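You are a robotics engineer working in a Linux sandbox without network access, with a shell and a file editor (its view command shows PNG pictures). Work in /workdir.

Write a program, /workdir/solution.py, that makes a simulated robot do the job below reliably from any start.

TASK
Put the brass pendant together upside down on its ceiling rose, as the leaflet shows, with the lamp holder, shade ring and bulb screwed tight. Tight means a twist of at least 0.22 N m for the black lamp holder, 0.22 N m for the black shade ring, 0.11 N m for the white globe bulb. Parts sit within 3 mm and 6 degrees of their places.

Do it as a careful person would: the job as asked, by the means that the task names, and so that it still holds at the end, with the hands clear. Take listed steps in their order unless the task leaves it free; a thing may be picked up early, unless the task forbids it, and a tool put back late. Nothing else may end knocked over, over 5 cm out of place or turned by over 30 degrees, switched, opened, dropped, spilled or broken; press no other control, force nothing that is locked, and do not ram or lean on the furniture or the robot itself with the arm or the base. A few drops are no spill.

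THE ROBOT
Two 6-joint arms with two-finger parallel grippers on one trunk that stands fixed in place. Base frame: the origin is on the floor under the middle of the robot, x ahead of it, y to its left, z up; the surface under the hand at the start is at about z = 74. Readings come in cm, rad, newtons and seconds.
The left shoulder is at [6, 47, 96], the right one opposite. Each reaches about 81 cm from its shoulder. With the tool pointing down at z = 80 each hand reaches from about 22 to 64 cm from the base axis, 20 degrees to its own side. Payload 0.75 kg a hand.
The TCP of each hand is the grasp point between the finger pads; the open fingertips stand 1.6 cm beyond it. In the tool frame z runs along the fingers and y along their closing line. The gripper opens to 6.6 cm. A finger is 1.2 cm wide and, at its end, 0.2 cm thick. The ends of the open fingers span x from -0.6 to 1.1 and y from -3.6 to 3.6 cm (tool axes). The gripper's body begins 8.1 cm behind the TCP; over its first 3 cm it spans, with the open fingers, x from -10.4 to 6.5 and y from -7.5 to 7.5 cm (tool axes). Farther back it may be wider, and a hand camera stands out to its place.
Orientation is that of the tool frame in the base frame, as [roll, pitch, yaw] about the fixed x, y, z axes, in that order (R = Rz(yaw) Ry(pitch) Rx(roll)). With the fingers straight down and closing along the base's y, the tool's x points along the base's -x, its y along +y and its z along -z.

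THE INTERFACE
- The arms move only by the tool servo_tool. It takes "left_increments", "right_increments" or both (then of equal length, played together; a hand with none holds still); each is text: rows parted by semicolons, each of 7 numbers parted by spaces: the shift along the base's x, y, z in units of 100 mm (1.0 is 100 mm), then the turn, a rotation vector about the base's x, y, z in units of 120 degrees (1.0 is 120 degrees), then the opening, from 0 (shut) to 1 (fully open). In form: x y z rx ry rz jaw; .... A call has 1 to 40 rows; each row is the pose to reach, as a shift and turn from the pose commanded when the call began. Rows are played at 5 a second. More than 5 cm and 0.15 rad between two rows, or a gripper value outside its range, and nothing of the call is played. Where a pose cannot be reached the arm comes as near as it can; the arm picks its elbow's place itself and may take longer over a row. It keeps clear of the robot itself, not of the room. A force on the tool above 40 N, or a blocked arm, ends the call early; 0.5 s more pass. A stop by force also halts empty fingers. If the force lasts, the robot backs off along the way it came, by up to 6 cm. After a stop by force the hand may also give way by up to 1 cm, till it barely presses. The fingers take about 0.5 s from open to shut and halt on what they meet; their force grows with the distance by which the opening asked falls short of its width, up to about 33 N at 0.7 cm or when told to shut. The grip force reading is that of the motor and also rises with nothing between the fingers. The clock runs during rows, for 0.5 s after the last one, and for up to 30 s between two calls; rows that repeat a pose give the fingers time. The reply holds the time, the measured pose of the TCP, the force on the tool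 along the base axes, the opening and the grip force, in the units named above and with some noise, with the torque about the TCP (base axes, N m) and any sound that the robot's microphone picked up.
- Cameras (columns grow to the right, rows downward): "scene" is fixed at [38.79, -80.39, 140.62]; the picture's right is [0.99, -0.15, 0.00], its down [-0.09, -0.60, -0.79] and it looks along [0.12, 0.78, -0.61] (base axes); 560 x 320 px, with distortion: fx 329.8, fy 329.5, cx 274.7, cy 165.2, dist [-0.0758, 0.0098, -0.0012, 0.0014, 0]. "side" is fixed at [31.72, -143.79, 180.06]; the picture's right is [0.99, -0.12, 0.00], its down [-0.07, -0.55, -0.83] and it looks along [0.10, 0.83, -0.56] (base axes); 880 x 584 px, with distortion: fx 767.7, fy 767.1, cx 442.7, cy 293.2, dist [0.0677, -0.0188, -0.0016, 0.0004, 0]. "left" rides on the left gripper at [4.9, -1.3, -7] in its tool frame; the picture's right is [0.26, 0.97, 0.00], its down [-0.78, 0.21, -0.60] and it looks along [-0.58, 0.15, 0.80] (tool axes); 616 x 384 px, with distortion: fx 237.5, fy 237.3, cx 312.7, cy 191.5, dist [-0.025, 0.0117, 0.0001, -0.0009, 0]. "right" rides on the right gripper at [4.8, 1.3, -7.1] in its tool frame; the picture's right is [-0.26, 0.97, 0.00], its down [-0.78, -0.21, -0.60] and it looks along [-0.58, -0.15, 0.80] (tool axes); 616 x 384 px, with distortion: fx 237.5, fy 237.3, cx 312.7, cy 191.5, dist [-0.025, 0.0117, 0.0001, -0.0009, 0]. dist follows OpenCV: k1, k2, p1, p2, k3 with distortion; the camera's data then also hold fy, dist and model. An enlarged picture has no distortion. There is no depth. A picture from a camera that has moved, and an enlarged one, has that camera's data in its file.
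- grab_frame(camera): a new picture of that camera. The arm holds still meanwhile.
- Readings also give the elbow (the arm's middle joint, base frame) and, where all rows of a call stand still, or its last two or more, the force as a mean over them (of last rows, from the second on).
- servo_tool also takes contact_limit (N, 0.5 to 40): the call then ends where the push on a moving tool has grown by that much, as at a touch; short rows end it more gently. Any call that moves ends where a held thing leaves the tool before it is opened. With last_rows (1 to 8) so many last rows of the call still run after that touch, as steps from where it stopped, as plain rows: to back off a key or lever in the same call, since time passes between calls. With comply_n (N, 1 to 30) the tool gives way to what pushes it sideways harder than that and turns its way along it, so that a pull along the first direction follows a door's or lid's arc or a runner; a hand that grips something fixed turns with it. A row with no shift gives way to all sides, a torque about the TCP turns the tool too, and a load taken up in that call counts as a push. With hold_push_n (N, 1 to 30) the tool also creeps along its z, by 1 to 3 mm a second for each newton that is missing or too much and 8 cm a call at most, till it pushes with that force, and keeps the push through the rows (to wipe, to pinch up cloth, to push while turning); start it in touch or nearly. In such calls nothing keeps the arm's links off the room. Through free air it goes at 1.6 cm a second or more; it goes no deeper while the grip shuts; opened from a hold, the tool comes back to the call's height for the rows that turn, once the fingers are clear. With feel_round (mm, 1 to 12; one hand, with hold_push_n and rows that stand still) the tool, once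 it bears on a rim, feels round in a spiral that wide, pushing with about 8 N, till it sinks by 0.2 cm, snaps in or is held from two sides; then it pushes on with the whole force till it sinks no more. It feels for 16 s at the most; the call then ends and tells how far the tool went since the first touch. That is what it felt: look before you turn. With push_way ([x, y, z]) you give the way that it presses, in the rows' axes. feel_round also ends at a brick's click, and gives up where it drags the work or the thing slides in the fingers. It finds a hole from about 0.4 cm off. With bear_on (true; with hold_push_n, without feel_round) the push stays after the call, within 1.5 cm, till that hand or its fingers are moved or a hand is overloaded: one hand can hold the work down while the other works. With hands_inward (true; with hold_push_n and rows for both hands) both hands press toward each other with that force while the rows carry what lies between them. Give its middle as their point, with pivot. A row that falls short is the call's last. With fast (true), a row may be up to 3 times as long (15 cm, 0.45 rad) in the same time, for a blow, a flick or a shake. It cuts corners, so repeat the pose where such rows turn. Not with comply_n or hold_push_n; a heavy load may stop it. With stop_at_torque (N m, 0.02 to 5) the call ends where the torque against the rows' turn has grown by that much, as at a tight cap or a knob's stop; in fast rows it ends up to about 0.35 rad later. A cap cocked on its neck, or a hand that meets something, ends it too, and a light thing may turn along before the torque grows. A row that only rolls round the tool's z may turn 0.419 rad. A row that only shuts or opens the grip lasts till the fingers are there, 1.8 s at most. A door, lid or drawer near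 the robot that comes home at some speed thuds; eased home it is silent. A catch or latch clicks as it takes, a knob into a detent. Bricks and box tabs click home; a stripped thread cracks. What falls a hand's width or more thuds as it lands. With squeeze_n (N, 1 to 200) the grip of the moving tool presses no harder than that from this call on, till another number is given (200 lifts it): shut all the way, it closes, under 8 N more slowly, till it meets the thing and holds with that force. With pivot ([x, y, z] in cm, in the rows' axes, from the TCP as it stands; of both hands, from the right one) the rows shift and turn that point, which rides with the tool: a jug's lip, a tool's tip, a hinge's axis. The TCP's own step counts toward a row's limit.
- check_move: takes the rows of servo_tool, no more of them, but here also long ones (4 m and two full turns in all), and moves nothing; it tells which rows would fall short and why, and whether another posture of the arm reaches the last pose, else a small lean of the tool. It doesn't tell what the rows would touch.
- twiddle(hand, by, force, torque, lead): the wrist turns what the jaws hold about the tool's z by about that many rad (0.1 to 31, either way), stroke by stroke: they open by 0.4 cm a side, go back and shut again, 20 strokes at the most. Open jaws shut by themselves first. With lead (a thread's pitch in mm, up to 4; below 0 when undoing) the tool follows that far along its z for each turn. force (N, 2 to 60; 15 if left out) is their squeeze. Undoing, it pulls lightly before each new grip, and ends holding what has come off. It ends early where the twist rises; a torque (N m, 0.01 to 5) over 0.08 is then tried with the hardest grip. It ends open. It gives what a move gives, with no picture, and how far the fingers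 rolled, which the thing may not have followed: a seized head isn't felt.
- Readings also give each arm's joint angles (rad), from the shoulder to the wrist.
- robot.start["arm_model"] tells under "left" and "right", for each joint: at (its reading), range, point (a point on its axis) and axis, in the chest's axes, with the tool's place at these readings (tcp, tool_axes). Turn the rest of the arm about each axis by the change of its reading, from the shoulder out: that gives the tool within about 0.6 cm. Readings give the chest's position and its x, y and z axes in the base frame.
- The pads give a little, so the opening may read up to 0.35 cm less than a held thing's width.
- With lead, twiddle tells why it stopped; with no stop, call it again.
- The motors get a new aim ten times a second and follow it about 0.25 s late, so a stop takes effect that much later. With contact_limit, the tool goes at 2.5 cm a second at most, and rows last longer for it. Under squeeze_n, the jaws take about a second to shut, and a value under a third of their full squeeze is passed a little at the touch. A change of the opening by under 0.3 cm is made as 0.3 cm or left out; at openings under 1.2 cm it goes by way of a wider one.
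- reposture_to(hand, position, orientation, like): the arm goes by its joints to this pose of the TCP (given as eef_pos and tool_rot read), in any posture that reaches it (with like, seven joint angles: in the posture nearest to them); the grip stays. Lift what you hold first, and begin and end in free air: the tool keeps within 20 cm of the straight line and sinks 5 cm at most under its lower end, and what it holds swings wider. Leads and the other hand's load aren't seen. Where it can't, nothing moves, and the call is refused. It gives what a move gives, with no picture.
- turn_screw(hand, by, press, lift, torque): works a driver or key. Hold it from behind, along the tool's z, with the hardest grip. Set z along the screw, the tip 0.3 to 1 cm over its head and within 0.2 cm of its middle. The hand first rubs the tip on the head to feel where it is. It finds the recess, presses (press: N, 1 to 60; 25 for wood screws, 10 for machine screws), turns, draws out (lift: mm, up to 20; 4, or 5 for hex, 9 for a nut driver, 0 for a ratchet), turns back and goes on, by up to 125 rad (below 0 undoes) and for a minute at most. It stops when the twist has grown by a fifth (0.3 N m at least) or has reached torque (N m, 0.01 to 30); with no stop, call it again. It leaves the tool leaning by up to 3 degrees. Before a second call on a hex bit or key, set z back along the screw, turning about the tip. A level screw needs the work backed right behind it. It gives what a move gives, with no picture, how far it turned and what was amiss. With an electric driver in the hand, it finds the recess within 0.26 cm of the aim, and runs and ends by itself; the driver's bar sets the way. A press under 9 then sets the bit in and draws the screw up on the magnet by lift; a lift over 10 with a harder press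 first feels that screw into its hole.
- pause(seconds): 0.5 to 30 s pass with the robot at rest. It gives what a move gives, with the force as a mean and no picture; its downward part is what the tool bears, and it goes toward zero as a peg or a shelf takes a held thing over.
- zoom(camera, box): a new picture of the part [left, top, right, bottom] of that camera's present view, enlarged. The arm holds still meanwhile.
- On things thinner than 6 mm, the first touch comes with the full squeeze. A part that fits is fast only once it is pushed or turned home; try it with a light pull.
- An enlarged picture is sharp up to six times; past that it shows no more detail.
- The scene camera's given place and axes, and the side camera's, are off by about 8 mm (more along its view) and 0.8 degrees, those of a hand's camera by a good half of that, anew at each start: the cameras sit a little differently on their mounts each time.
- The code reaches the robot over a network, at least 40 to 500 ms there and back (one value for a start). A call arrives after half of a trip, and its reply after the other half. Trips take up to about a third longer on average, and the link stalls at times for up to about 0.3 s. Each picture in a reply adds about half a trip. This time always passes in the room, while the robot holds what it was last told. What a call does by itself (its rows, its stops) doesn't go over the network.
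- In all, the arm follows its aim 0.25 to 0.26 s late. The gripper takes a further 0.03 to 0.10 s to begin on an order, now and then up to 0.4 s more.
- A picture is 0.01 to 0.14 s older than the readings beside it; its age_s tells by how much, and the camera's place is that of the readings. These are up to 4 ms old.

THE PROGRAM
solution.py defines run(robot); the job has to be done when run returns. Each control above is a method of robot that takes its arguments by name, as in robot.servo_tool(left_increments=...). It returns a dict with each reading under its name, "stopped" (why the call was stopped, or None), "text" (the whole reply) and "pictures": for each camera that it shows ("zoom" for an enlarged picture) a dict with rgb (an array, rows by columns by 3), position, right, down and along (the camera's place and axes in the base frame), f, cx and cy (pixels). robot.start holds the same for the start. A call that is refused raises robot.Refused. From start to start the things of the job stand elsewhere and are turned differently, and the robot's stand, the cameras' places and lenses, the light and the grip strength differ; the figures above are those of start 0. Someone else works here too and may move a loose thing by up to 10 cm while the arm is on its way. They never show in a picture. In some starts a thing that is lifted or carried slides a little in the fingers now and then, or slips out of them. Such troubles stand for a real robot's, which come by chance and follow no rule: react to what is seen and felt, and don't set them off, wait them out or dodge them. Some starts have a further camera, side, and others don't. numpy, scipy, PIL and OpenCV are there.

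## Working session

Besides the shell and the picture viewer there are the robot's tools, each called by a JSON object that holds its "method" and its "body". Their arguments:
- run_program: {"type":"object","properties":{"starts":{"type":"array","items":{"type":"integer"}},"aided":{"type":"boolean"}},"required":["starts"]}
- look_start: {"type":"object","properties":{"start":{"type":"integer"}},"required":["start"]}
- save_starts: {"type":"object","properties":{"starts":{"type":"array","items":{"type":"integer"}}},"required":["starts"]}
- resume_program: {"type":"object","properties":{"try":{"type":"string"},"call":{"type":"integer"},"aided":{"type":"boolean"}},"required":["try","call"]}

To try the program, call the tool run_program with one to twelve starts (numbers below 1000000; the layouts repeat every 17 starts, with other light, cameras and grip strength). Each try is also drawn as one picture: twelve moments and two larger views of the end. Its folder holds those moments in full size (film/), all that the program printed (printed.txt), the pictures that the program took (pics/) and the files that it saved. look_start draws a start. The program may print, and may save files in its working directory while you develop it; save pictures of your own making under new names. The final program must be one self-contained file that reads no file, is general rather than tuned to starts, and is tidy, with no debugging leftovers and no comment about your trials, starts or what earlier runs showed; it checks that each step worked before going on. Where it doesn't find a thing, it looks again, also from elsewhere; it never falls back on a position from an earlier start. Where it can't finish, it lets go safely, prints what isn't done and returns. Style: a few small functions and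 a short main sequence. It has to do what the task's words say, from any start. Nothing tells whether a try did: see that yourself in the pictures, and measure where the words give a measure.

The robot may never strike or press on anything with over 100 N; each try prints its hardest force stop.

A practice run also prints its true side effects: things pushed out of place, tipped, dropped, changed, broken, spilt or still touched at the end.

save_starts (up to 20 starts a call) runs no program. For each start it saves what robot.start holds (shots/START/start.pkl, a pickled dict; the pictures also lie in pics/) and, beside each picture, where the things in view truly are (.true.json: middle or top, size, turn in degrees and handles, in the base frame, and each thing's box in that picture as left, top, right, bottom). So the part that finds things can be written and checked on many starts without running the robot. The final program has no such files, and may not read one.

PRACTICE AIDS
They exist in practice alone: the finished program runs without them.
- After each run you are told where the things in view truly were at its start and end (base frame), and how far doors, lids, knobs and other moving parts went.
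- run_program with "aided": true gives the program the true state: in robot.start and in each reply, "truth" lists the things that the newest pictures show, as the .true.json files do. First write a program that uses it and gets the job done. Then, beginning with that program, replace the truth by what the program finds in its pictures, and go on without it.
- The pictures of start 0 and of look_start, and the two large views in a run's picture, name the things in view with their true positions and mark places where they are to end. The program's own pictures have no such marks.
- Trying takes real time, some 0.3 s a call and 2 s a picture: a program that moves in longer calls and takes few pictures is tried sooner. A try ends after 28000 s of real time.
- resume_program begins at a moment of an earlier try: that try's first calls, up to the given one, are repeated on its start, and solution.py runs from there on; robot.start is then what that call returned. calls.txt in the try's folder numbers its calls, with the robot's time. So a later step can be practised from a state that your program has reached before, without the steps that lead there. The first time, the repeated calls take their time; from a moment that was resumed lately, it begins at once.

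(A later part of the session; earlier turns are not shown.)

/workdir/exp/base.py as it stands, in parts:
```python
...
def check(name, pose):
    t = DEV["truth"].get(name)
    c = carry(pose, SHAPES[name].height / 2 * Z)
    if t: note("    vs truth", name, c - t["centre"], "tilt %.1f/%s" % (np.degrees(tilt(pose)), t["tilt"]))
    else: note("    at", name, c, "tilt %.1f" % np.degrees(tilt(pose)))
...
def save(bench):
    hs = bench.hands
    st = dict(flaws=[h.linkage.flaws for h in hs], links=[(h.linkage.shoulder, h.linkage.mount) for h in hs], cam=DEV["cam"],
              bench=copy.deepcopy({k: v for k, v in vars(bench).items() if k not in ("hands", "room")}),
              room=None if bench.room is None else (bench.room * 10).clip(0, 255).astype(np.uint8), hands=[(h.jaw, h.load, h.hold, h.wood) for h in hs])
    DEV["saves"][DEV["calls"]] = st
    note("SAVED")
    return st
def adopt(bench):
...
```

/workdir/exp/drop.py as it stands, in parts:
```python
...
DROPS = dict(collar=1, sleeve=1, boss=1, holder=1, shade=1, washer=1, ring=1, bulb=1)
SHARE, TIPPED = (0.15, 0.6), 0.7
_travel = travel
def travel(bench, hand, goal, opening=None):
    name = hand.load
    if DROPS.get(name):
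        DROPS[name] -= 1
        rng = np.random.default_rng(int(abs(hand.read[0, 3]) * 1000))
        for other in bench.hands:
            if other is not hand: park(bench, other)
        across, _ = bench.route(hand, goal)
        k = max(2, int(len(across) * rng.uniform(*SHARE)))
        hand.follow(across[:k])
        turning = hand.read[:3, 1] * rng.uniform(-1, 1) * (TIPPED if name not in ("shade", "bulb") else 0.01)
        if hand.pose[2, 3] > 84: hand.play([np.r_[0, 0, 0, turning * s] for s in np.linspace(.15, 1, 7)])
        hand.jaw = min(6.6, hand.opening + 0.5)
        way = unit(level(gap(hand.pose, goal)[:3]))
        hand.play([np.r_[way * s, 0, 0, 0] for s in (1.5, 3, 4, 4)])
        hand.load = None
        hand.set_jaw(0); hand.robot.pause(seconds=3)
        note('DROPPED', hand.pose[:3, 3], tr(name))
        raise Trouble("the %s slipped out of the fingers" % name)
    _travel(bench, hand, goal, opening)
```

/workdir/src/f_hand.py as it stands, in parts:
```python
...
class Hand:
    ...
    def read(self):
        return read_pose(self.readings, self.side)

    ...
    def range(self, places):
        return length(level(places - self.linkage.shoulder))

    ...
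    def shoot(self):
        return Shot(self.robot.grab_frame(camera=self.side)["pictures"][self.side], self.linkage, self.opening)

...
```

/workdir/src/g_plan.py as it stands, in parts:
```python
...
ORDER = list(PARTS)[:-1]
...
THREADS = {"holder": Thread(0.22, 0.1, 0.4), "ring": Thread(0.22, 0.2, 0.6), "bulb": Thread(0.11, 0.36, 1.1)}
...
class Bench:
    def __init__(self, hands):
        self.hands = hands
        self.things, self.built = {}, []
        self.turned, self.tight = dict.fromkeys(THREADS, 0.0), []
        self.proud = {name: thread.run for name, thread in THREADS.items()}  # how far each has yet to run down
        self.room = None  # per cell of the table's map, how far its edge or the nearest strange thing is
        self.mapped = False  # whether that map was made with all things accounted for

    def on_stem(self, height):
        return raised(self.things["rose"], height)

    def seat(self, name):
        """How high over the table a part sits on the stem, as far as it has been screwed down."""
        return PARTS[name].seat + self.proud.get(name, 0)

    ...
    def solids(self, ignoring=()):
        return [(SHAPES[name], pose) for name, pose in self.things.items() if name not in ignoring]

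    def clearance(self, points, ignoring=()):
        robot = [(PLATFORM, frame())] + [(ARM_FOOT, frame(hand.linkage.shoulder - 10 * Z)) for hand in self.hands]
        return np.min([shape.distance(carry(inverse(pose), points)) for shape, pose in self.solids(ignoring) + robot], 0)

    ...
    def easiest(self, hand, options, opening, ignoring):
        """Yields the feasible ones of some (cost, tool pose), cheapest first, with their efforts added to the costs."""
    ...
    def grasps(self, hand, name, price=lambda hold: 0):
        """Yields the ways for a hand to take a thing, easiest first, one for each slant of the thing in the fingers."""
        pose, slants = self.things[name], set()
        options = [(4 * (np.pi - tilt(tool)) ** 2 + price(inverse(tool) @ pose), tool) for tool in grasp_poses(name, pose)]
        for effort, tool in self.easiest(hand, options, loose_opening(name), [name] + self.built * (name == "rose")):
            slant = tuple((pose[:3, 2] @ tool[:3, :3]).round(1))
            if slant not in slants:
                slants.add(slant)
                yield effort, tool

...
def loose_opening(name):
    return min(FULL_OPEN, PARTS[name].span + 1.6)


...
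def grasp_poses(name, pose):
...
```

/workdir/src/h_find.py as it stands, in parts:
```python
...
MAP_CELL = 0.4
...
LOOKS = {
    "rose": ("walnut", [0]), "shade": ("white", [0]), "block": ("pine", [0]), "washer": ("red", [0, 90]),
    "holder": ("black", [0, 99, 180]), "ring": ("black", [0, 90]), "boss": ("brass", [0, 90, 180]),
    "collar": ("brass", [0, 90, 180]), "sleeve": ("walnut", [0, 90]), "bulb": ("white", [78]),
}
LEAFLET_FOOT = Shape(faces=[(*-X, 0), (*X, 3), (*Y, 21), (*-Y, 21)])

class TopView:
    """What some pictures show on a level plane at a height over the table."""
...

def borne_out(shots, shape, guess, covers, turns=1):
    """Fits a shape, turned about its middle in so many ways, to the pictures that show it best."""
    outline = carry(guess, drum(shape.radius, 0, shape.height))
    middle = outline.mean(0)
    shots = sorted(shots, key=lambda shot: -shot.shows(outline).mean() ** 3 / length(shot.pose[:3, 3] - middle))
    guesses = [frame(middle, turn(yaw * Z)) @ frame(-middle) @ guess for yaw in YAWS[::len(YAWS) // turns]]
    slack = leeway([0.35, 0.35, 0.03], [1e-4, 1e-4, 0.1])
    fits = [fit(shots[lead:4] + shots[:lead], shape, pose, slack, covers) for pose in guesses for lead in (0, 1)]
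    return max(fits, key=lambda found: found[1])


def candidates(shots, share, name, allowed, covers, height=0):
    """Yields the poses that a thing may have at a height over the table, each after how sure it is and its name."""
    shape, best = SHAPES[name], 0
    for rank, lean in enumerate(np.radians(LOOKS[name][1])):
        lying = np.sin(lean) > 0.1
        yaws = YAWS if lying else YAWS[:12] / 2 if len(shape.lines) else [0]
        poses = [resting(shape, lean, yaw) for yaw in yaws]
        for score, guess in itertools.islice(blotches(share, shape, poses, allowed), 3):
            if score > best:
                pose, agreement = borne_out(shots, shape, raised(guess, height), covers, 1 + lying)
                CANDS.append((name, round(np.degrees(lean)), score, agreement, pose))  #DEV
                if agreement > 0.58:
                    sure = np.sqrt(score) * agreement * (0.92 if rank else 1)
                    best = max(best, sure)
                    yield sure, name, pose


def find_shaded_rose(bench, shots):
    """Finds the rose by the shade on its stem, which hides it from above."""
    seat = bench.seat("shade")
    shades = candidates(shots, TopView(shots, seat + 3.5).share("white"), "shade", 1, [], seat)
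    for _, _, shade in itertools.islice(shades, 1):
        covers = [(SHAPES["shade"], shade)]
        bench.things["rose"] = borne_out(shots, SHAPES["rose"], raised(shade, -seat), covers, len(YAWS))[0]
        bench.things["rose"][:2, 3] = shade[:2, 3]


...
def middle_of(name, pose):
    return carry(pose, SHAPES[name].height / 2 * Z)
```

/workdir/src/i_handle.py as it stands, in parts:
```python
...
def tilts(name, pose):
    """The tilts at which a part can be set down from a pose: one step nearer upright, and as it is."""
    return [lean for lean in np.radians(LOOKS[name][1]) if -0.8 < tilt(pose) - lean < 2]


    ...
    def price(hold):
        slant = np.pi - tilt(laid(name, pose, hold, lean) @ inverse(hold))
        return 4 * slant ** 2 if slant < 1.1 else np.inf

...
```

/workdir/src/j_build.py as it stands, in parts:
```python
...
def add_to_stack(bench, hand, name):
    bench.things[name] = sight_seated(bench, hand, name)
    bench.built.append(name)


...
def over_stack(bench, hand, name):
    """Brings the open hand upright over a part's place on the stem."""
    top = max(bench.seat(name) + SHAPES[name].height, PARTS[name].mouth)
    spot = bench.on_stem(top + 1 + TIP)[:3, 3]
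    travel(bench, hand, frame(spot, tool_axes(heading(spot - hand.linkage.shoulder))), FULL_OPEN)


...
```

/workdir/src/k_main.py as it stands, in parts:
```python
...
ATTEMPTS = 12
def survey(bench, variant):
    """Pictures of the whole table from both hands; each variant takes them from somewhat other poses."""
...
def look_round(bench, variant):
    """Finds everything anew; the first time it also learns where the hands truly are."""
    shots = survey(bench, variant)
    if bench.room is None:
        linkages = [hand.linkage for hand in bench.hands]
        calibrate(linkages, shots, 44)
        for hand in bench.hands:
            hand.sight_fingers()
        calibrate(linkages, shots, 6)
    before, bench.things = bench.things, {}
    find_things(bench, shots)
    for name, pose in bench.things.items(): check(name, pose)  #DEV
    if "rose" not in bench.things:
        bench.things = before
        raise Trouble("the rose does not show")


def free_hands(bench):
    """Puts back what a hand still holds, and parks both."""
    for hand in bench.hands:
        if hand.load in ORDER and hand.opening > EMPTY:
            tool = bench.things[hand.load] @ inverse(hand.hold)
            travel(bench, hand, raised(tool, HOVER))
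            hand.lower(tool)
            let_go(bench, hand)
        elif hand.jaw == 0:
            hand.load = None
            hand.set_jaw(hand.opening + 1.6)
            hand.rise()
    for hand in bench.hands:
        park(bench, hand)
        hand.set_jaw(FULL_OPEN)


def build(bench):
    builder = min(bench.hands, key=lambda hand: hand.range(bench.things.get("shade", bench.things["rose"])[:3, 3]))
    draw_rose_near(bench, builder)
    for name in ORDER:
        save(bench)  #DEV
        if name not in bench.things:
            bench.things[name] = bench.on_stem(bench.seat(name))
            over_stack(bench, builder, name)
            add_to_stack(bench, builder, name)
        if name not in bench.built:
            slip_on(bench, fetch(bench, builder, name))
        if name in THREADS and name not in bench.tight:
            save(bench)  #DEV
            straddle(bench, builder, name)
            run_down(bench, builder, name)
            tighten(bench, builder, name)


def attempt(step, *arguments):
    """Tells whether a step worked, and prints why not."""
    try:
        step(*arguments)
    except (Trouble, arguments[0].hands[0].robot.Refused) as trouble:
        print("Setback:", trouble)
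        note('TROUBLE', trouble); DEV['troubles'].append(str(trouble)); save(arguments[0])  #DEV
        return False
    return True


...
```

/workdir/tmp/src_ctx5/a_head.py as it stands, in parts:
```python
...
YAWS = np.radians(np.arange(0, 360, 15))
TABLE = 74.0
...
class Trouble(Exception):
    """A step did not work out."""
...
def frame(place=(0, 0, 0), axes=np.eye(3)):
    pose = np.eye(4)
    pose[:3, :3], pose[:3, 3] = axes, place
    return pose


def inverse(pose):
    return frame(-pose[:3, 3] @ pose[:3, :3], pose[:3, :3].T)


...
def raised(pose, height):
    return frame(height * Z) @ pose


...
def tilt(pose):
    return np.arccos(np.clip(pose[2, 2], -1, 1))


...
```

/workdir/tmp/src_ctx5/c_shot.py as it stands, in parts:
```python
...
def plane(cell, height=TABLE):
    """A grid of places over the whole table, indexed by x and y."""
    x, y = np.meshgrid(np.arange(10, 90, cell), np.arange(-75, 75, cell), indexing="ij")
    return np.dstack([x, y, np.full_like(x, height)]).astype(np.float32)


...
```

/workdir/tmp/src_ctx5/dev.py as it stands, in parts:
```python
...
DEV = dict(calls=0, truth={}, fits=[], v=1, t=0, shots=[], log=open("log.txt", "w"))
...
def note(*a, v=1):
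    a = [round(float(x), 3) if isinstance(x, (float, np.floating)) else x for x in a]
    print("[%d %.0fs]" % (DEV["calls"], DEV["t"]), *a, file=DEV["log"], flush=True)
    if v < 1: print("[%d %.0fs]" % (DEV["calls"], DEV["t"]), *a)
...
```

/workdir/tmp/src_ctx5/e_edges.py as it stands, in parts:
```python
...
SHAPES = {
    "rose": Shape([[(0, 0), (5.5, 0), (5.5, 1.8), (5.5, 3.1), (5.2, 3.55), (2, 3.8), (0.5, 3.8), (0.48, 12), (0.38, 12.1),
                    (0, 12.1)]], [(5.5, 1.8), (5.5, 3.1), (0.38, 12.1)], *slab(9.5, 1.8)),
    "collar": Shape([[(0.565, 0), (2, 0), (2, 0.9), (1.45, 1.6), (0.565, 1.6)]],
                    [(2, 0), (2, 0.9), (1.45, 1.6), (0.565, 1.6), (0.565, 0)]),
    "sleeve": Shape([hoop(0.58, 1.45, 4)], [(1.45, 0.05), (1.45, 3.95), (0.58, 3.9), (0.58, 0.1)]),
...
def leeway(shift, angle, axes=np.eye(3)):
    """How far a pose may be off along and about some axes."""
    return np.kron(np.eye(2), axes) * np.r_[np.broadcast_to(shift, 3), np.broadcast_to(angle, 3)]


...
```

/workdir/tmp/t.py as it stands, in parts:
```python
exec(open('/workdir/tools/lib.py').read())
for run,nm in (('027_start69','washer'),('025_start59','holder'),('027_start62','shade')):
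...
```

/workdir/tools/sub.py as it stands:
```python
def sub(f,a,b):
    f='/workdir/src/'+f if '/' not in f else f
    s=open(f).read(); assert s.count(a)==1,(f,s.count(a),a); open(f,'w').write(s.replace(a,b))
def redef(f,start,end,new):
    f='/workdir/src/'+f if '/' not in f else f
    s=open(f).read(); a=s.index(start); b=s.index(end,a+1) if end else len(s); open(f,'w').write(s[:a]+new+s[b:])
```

```bash
cd /workdir && python3 - <<'E'
import sys; sys.path.insert(0,'/workdir/tools')
from sub import *
sub('h_find.py','def borne_out(shots, shape, guess, covers, turns=1):','def borne_out(shots, shape, guess, slack, covers, turns):')
sub('h_find.py','''    slack = leeway([0.35, 0.35, 0.03], [1e-4, 1e-4, 0.1])
''','')
sub('h_find.py','''    shape, best = SHAPES[name], 0
''','''    shape, slack, best = SHAPES[name], PERCHED if height else FLAT, 0
''')
sub('h_find.py','raised(guess, height), covers, 1 + lying)','raised(guess, height), slack, covers, 1 + lying)')
sub('h_find.py','LEAFLET_FOOT =','''FLAT, PERCHED = leeway([0.35, 0.35, 0.03], [1e-4, 1e-4, 0.1]), leeway(0.4, 0.2)
LEAFLET_FOOT =''')
sub('h_find.py','''        covers = [(SHAPES["shade"], shade)]
        bench.things["rose"] = borne_out(shots, SHAPES["rose"], raised(shade, -seat), covers, len(YAWS))[0]
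        bench.things["rose"][:2, 3] = shade[:2, 3]
''','''        foot = (*shade[:2, 3], TABLE)
        rose, _ = borne_out(shots, SHAPES["rose"], frame(foot), FLAT, [(SHAPES["shade"], shade)], len(YAWS))
        bench.things["rose"] = frame(foot, rose[:3, :3])


def find_perched(bench, shots, name):
    """The pose of a part that has fallen onto or against something else."""
    options = []
    for height in (0.9, 1.9, 3.4, 13.2):
        spare = bench.clearance(plane(MAP_CELL, TABLE + height + 1))
        share = TopView(shots, height + 1).share(LOOKS[name][0]) * (spare > 0.2)
        options += candidates(shots, share, name, (spare < SHAPES[name].radius + 1) & (bench.room > 0), bench.solids(), height)
    if not options:
        raise Trouble("the %s does not show" % name)
    return max(options, key=lambda option: option[0])[2]
''')
sub('g_plan.py','''        options = [(4 * (np.pi - tilt(tool)) ** 2 + price(inverse(tool) @ pose), tool) for tool in grasp_poses(name, pose)]
        for effort, tool in self.easiest(hand, options, loose_opening(name), [name] + self.built * (name == "rose")):
''','''        ignoring = [name] + self.built * (name == "rose")
        perched = self.clearance(middle_of(name, pose), ignoring) < 2
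        tools = grasp_poses(name, raised(pose, 0.25 * perched))
        options = [(4 * (np.pi - tilt(tool)) ** 2 + price(inverse(tool) @ pose), tool) for tool in tools]
        for effort, tool in self.easiest(hand, options, loose_opening(name), ignoring):
''')
sub('g_plan.py','''        self.things, self.built = {}, []
''','''        self.things, self.built, self.shots = {}, [], []
''')
sub('i_handle.py','''    return [lean for lean in np.radians(LOOKS[name][1]) if -0.8 < tilt(pose) - lean < 2]''','''    leans = np.radians(LOOKS[name][1])
    return [lean for lean in leans if -0.8 < tilt(pose) - lean < 2] or leans[:1]''')
sub('k_main.py','''    shots = survey(bench, variant)
    if''','''    shots = bench.shots = survey(bench, variant)
    if''')
sub('k_main.py','''            bench.things[name] = bench.on_stem(bench.seat(name))
            over_stack(bench, builder, name)
            add_to_stack(bench, builder, name)
''','''            look_for(bench, builder, name)
''')
sub('k_main.py','''def free_hands''','''def look_for(bench, hand, name):
    """A part that is not on the table may have slid down the stem, or have fallen onto something."""
    bench.things[name] = bench.on_stem(bench.seat(name))
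    over_stack(bench, hand, name)
    try:
        add_to_stack(bench, hand, name)
    except Trouble:
        del bench.things[name]
        bench.things[name] = find_perched(bench, bench.shots + [hand.shoot()], name)
        check(name, bench.things[name])  #DEV


def free_hands''')
# attempt: robot as an argument
redef('k_main.py','def attempt',None,'''def attempt(robot, step, bench, *arguments):
    """Tells whether a step worked, and prints why not."""
    try:
        step(bench, *arguments)
    except (Trouble, robot.Refused) as trouble:
        print("Setback:", trouble)
        note('TROUBLE', trouble); DEV['troubles'].append(str(trouble)); save(bench)  #DEV
        return False
    return True


def report(bench):
    undone = (["the %s is not on" % name for name in ORDER if name not in bench.built]
              + ["the %s is not tight" % name for name in THREADS if name not in bench.tight])
    print("Not done: " + ", ".join(undone) if undone else "The pendant is built and screwed tight.")


def run(robot):
    readings = dict(robot.start)
    bench = Bench([Hand(robot, side, readings) for side in ("left", "right")])
    if adopt(bench) and [attempt(robot, build, bench), attempt(robot, free_hands, bench)][0]: return  #DEV
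    for count in range(ATTEMPTS):
        done = attempt(robot, look_round, bench, count % 3) and attempt(robot, build, bench)
        free = any(attempt(robot, free_hands, bench) for _ in range(3))
        if done or not free:
            break
        if len(DEV['troubles']) > 2 and len(set(DEV['troubles'][-3:])) == 1: break  #DEV
    report(bench)
''')
s=open('/workdir/exp/drop.py').read()
s=s.replace('SHARE, TIPPED = (0.15, 0.6), 0.7','SHARE, TIPPED = (0.75, 1.0), 0.1').replace("if DROPS.get(name):","if DROPS.get(name) and goal[2, 3] > 86:")
open('/workdir/exp/drop2.py','w').write(s)
E
tools/build.sh exp/base.py exp/drop2.py
```

```text
1804 solution.py
```

{"method": "run_program", "body": {"starts": [64,66,70], "aided": true}}

```text
start 64: the program crashed; ended at 977 s after 386 calls; force stops 0; side effects: none; picture: runs/031_start64/film.png
truly, at the start (base frame, cm): pendant ceiling rose middle [39.2, -18.1, 80.0], turned 2.0 degrees; small brass collar middle [51.3, 0.9, 74.8], turned -25.0 degrees; walnut sleeve middle [58.7, 16.9, 76.0], turned 125.0 degrees; wide brass boss middle [33.8, 10.0, 74.8], turned 21.0 degrees; brass dome shade middle [47.4, -43.8, 76.1], turned 109.0 degrees; red heat washer middle [31.4, -34.1, 74.4], turned -79.0 degrees; black lamp holder middle [39.6, -1.5, 76.3], turned -83.0 degrees; black shade ring middle [25.9, -44.0, 74.6], turned -107.0 degrees; white globe bulb middle [49.6, 25.2, 76.0], turned 108.0 degrees; bulb block middle [47.0, 16.0, 75.0], turned -90.0 degrees; pendant leaflet middle [73.3, -24.6, 87.3], turned -96.0 degrees
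truly, at the end (base frame, cm): pendant ceiling rose middle [39.2, -18.1, 80.0], turned 2.0 degrees; small brass collar middle [39.1, -18.1, 78.6], turned 1.0 degrees; walnut sleeve middle [31.5, -10.2, 77.8], turned 72.0 degrees; wide brass boss middle [33.8, 10.0, 74.8], turned 21.0 degrees; brass dome shade middle [47.4, -43.8, 76.1], turned 109.0 degrees; red heat washer middle [31.4, -34.1, 74.4], turned -79.0 degrees; black lamp holder middle [39.6, -1.5, 76.3], turned -83.0 degrees; black shade ring middle [25.9, -44.0, 74.6], turned -107.0 degrees; white globe bulb middle [49.6, 25.2, 76.0], turned 108.0 degrees; bulb block middle [47.0, 16.0, 75.0], turned -90.0 degrees
Setback: the collar slipped out of the fingers
Setback: the sleeve slipped out of the fingers
Setback: the sleeve does not show
Setback: the sleeve does not show
Setback: the sleeve does not show
Not done: the sleeve is not on, the boss is not on, the holder is not on, the shade is not on, the washer is not on, the ring is not on, the bulb is not on, the holder is not tight, the ring is not tight, the bulb is not tight
Traceback (most recent call last):
  File "solution.py", line 1780, in run
    dev_end(**save(DEV["bench"]), saves=DEV["saves"])
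    ~~~~~~~^^^^^^^^^^^^^^^^^^^^^^^^^^^^^^^^^^^^^^^^^^
  File "solution.py", line 1736, in dev_end
    pickle.dump(dict(fits=DEV["fits"], truth=DEV["truth"], **more), open("dev.pkl", "wb"))
    ~~~~~~~~~~~^^^^^^^^^^^^^^^^^^^^^^^^^^^^^^^^^^^^^^^^^^^^^^^^^^^^^^^^^^^^^^^^^^^^^^^^^^^
_pickle.PicklingError: Can't pickle <class '<run_path>.Shot'>: import of module '<run_path>' failed

start 66: the program did not end by itself; ended at 665 s after 347 calls; force stops 0; side effects: pend sleeve is still touched; picture: runs/031_start66/film.png
truly, at the start (base frame, cm): pendant ceiling rose middle [37.8, -2.5, 80.0], turned 3.0 degrees; small brass collar middle [21.1, 13.6, 74.8], turned 34.0 degrees; walnut sleeve middle [54.9, 7.0, 76.0], turned -177.0 degrees; wide brass boss middle [29.1, 33.7, 74.8], turned -126.0 degrees; brass dome shade middle [44.7, -34.0, 76.1], turned -122.0 degrees; red heat washer middle [27.6, -28.8, 74.4], turned -112.0 degrees; black lamp holder middle [50.7, 31.2, 76.3], turned -159.0 degrees; black shade ring middle [25.4, -39.3, 74.6], turned -83.0 degrees; white globe bulb middle [52.6, -6.3, 76.0], turned 167.0 degrees; bulb block middle [42.0, 26.0, 75.0], turned -90.0 degrees; pendant leaflet middle [70.2, -3.1, 87.3], turned -95.0 degrees
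truly, at the end (base frame, cm): pendant ceiling rose middle [35.7, -10.6, 80.0], turned 2.0 degrees; small brass collar middle [35.7, -10.6, 78.6], turned 47.0 degrees; walnut sleeve middle [55.1, 7.1, 79.0], turned 177.0 degrees; wide brass boss middle [29.1, 33.7, 74.8], turned -126.0 degrees; brass dome shade middle [44.7, -34.0, 76.1], turned -122.0 degrees; red heat washer middle [27.6, -28.8, 74.4], turned -112.0 degrees; black lamp holder middle [50.7, 31.2, 76.3], turned -159.0 degrees; black shade ring middle [25.4, -39.3, 74.6], turned -83.0 degrees; white globe bulb middle [52.6, -6.3, 76.0], turned 167.0 degrees; pendant leaflet middle [70.2, -3.1, 87.3], turned -95.0 degrees; bulb block middle [42.0, 26.0, 75.0], turned -90.0 degrees
Setback: the collar slipped out of the fingers
Setback: the collar cannot go onto the stem as it is held
Setback: the collar slipped out of the fingers
Setback: the collar cannot go onto the stem as it is held

start 70: the program did not end by itself; ended at 2147 s after 1243 calls; force stops 0; side effects: pend ring is still touched; picture: runs/031_start70/film.png
truly, at the start (base frame, cm): pendant ceiling rose middle [50.2, -21.4, 80.0], turned -178.0 degrees; small brass collar middle [41.4, -1.9, 74.8], turned -153.0 degrees; walnut sleeve middle [61.2, 15.7, 76.0], turned 124.0 degrees; wide brass boss middle [61.8, 0.6, 74.8], turned -96.0 degrees; brass dome shade middle [51.1, -49.3, 76.1], turned 81.0 degrees; red heat washer middle [34.5, -31.7, 74.4], turned -105.0 degrees; black lamp holder middle [34.1, -16.6, 76.3], turned -78.0 degrees; black shade ring middle [36.4, -46.8, 74.6], turned -70.0 degrees; white globe bulb middle [38.9, 20.6, 76.0], turned 85.0 degrees; bulb block middle [52.0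, 16.0, 75.0], turned -90.0 degrees
truly, at the end (base frame, cm): pendant ceiling rose middle [50.1, -21.5, 80.0], turned -179.0 degrees; small brass collar middle [50.1, -21.5, 78.6], turned 173.0 degrees; walnut sleeve middle [50.1, -21.4, 81.4], turned -7.0 degrees; wide brass boss middle [50.2, -21.4, 84.2], turned -89.0 degrees; brass dome shade middle [50.1, -21.6, 88.3], turned 124.0 degrees; red heat washer middle [50.1, -21.5, 86.9], turned -71.0 degrees; black lamp holder middle [50.1, -21.5, 87.3], turned -173.0 degrees; black shade ring middle [50.0, -21.6, 90.8], turned 67.0 degrees; white globe bulb middle [38.9, 20.6, 76.0], turned 85.0 degrees; pendant leaflet middle [81.4, -15.8, 87.3], turned -88.0 degrees; bulb block middle [52.0, 16.0, 75.0], turned -90.0 degrees
Setback: the collar slipped out of the fingers
Setback: the sleeve slipped out of the fingers
Setback: the sleeve does not show
Setback: the boss slipped out of the fingers
Setback: the holder slipped out of the fingers
Setback: the shade slipped out of the fingers
Setback: the washer slipped out of the fingers
Setback: no hand gets at the washer
Setback: the ring slipped out of the fingers
Setback: the ring does not sit on the stem
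```

```bash
cd /workdir && wc -l src/*.py exp/*.py && cat exp/base.py && cat tools/build.sh
```

```text
    96 src/a_head.py
    63 src/b_kin.py
   104 src/c_shot.py
    92 src/d_calib.py
    50 src/dev.py
   193 src/e_edges.py
   215 src/f_hand.py
   197 src/g_plan.py
   144 src/h_find.py
   191 src/i_handle.py
   279 src/j_build.py
   112 src/k_main.py
    44 exp/base.py
    24 exp/drop.py
    24 exp/drop2.py
    18 exp/e1.py
    19 exp/e2.py
    20 exp/e3.py
    18 exp/e4.py
     7 exp/e5.py
    19 exp/e6.py
    16 exp/e7.py
    16 exp/e8.py
     1 exp/side.py
     2 exp/state.py
    10 exp/stiff.py
    14 exp/undo.py
  1988 total
CANDS = []; DEV.update(troubles=[], saves={})
def check(name, pose):
    t = DEV["truth"].get(name)
    c = carry(pose, SHAPES[name].height / 2 * Z)
    if t: note("    vs truth", name, c - t["centre"], "tilt %.1f/%s" % (np.degrees(tilt(pose)), t["tilt"]))
    else: note("    at", name, c, "tilt %.1f" % np.degrees(tilt(pose)))
def side(pose, half=9):
    robot = DEV["robot"]; cam = DEV["cam"]
    if not cam or not globals().get("SIDE"): return
    s = Shot(dict(cam[1], rgb=np.zeros(cam[2], np.uint8))); uv = s.project(pose[:3, 3] - 2 * Z + drum(half, -half * .5, half * .5))
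    lo, hi = np.clip(uv.min(0), 0, s.size - 30), np.clip(uv.max(0), 30, s.size)
    r = robot.zoom(camera=cam[0], box=[int(v) for v in (*lo, *hi)])
    cv2.imwrite("side_%04d.jpg" % DEV["calls"], np.asarray(r["pictures"]["zoom"]["rgb"], np.uint8)[..., ::-1])
def save(bench):
    hs = bench.hands
    st = dict(flaws=[h.linkage.flaws for h in hs], links=[(h.linkage.shoulder, h.linkage.mount) for h in hs], cam=DEV["cam"],
              bench=copy.deepcopy({k: v for k, v in vars(bench).items() if k not in ("hands", "room")}),
              room=None if bench.room is None else (bench.room * 10).clip(0, 255).astype(np.uint8), hands=[(h.jaw, h.load, h.hold, h.wood) for h in hs])
    DEV["saves"][DEV["calls"]] = st
    note("SAVED")
    return st
def adopt(bench):
    DEV["bench"] = bench
    if "STATE" not in globals(): return False
    st = STATE
    for h, f, l, o in zip(bench.hands, st["flaws"], st["links"], st["hands"]):
        h.linkage.flaws = f; h.linkage.shoulder, h.linkage.mount = l; h.jaw, h.load, h.hold, h.wood = o
    vars(bench).update(st["bench"]); bench.room = st["room"] / 10
    if "EXPERIMENT" in globals(): EXPERIMENT(bench)
    return not globals().get("RELOOK")
_run = run
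def run(robot):
    robot = DEV["robot"] = Spy(robot)
    if "STATE" in globals():
        DEV["cam"], DEV["calls"] = STATE["cam"], STATE["call"]
        for s in ("left", "right"): robot.start["pictures"].update(robot.grab_frame(camera=s)["pictures"])
        if "left_eef_pos" not in robot.start: robot.start.update({k: v for k, v in robot.pause(seconds=0.5).items() if k != "pictures"})
    else:
        c = "side" if "side" in robot.start["pictures"] else "scene"; d = robot.start["pictures"][c]
        DEV["cam"] = (c, {k: v for k, v in d.items() if k != "rgb"}, np.shape(d["rgb"]))
    try: _run(robot)
    except BaseException:
        import traceback; note(traceback.format_exc()[-900:], v=0)
    dev_end(**save(DEV["bench"]), saves=DEV["saves"])
#!/bin/bash
# usage: build.sh [tail.py]   (no arg: final build, DEV lines stripped)
cd /workdir
if [ -z "$1" ]; then cat src/[a-z]_*.py | grep -v '#DEV' > solution.py; else cat src/[a-z]_*.py src/dev.py "$@" > solution.py; fi
python3 -m py_compile solution.py && wc -l solution.py
```

```bash
cd /workdir && ls runs | tail -30 && python3 tools/brief.py 031 | cut -c1-400 | head -80
```

```text
023_start44
024_start2
024_start35
024_start44
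025_start40
025_start43
025_start46
025_start47
025_start59
025_start61
026_start47
026_start48
027_start62
027_start63
027_start64
027_start65
027_start66
027_start67
027_start68
027_start69
027_start70
027_start71
027_start72
027_start73
028_start70
029_start70
030_start70
031_start64
031_start66
031_start70

== 031_start64
51 collar:R22 {DROPPED [42.87 -16.39 94.09] collar [45.4, -12.6, 76.6] yaw -31.0 tilt 0}
!! 72 the collar slipped out of the fingers S(0.09 1.00 z-0.04) ERR collar [-6.11 -5.69 1.97]
127 collar:R0 d[0.01 -0.01 -0.74]
169 sleeve:L12
200 sleeve:R0 {DROPPED [40.8 -16.34 93.25] sleeve [31.5, -10.2, 77.8] yaw 72.0 tilt 180}
!! 222 the sleeve slipped out of the fingers S(0.31 0.03 z-0.08) ERR sleeve [7.69 -8.06 3.54]
!! 275 the sleeve does not show S(0.30 0.07 z-0.04) ERR sleeve [7.69 -8.07 3.58]
!! 330 the sleeve does not show S(0.29 0.03 z-0.07) ERR sleeve [7.69 -8.11 3.53]
!! 383 the sleeve does not show
== 031_start66
51 rose:R0 slid [-2.65 -2.93 0.] [9.6, 12.6, -0.7] 0.99 slid [-0.6 -0.13 0.] [9.6, 12.6, -0.7] 0.99 slid [-0.6 -0.13 0.] [9.6, 12.6, -0.7] 0.99 slid [-0.6 -0.13 0.] [9.6, 12.6, -0.7] 0.99
68 collar:L-22 {DROPPED [34.41 -2.28 90.92] collar [36.2, 13.9, 74.8] yaw 72.0 tilt 0}
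!! 90 the collar slipped out of the fingers
142 collar:L22
!! 157 the collar cannot go onto the stem as it is held <<STOP:stopped in row 4 (left hand): the held thing left the tool; the c>>
!! 158 the collar slipped out of the fingers
208 collar:L22
!! 223 the collar cannot go onto the stem as it is held
289 collar:L22 d[0.07 -0.05 -0.94]
332 sleeve:L31
== 031_start70
51 collar:R12 {DROPPED [50.84 -16.83 91.71] collar [49.2, -13.3, 76.6] yaw -162.0 tilt 0}
!! 71 the collar slipped out of the fingers S(0.07 0.98 z-0.07) ERR collar [0.8 -8.17 1.94]
126 collar:R0 d[0.02 0.12 -0.82]
171 sleeve:L22
201 sleeve:R0 {DROPPED [50.57 -20.88 93.1] sleeve [49.8, -17.0, 79.8] yaw 68.0 tilt 0}
!! 223 the sleeve slipped out of the fingers S(0.27 0.10 z-0.04) ERR sleeve [0.32 -4.36 1.56]
!! 276 the sleeve does not show S(0.29 0.05 z-0.04) ERR sleeve [0.31 -4.42 1.57]
331 sleeve:R0 d[0.03 0.12 -0.7]
371 boss:L50
403 boss:R0 {DROPPED [52.73 -18.04 92.75] boss [46.2, -3.5, 74.8] yaw -64.0 tilt 0}
!! 425 the boss slipped out of the fingers
476 boss:R12 d[-0. -0.08 -0.78]
520 holder:R0 {DROPPED [53.8 -23.19 94.06] holder [63.4, -7.6, 76.3] yaw -36.0 tilt 99}
!! 541 the holder slipped out of the fingers
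590 holder:R31
619 holder:R-40
650 holder:R0 d[0.02 0.02 -0.75] r1 5 r0 10 r2 15 r1 20 r2 25 r1[0.02 0.01 0.27] 26 r4 T[.19 .22 .28 .35 .4 .46] F[-0.7 -1.5 13.1] yaw -179.0
772 shade:R0 {DROPPED [48.48 -16.47 98.42] shade [62.8, -19.8, 77.2] yaw 108.0 tilt 14}
!! 793 the shade slipped out of the fingers S(0.40 0.25 z-0.06) ERR shade [-12.53 -1.57 11.]
850 shade:R1 d[-0.15 0.07 -0.74]
891 washer:R0 {DROPPED [48.53 -22.02 96.55] washer [46.4, -24.0, 87.6] yaw -72.0 tilt 17}
!! 910 the washer slipped out of the fingers S(0.25 0.39 z-0.14) ERR washer [3.73 2.5 -0.89]
!! 965 no hand gets at the washer S(0.24 0.31 z0.00) ERR washer [3.82 2.55 -0.75]
1016 washer:R-12 d[0.03 0.07 -0.73]
1062 ring:R0 {DROPPED [49.39 -25.59 95.11] ring [48.8, -29.4, 93.7] yaw -96.0 tilt 1}
!! 1081 the ring slipped out of the fingers ERR ring [-3.03 -23.08 -19.1]
1134 ring:R0 ERR ring [-3.02 -23.09 -19.07] d[-0.04 -0.02 -0.84] S(0.82 1.00 z-0.53)
!! 1174 the ring does not sit on the stem S(0.82 0.96 z-0.60)
1227 ring:R0
```

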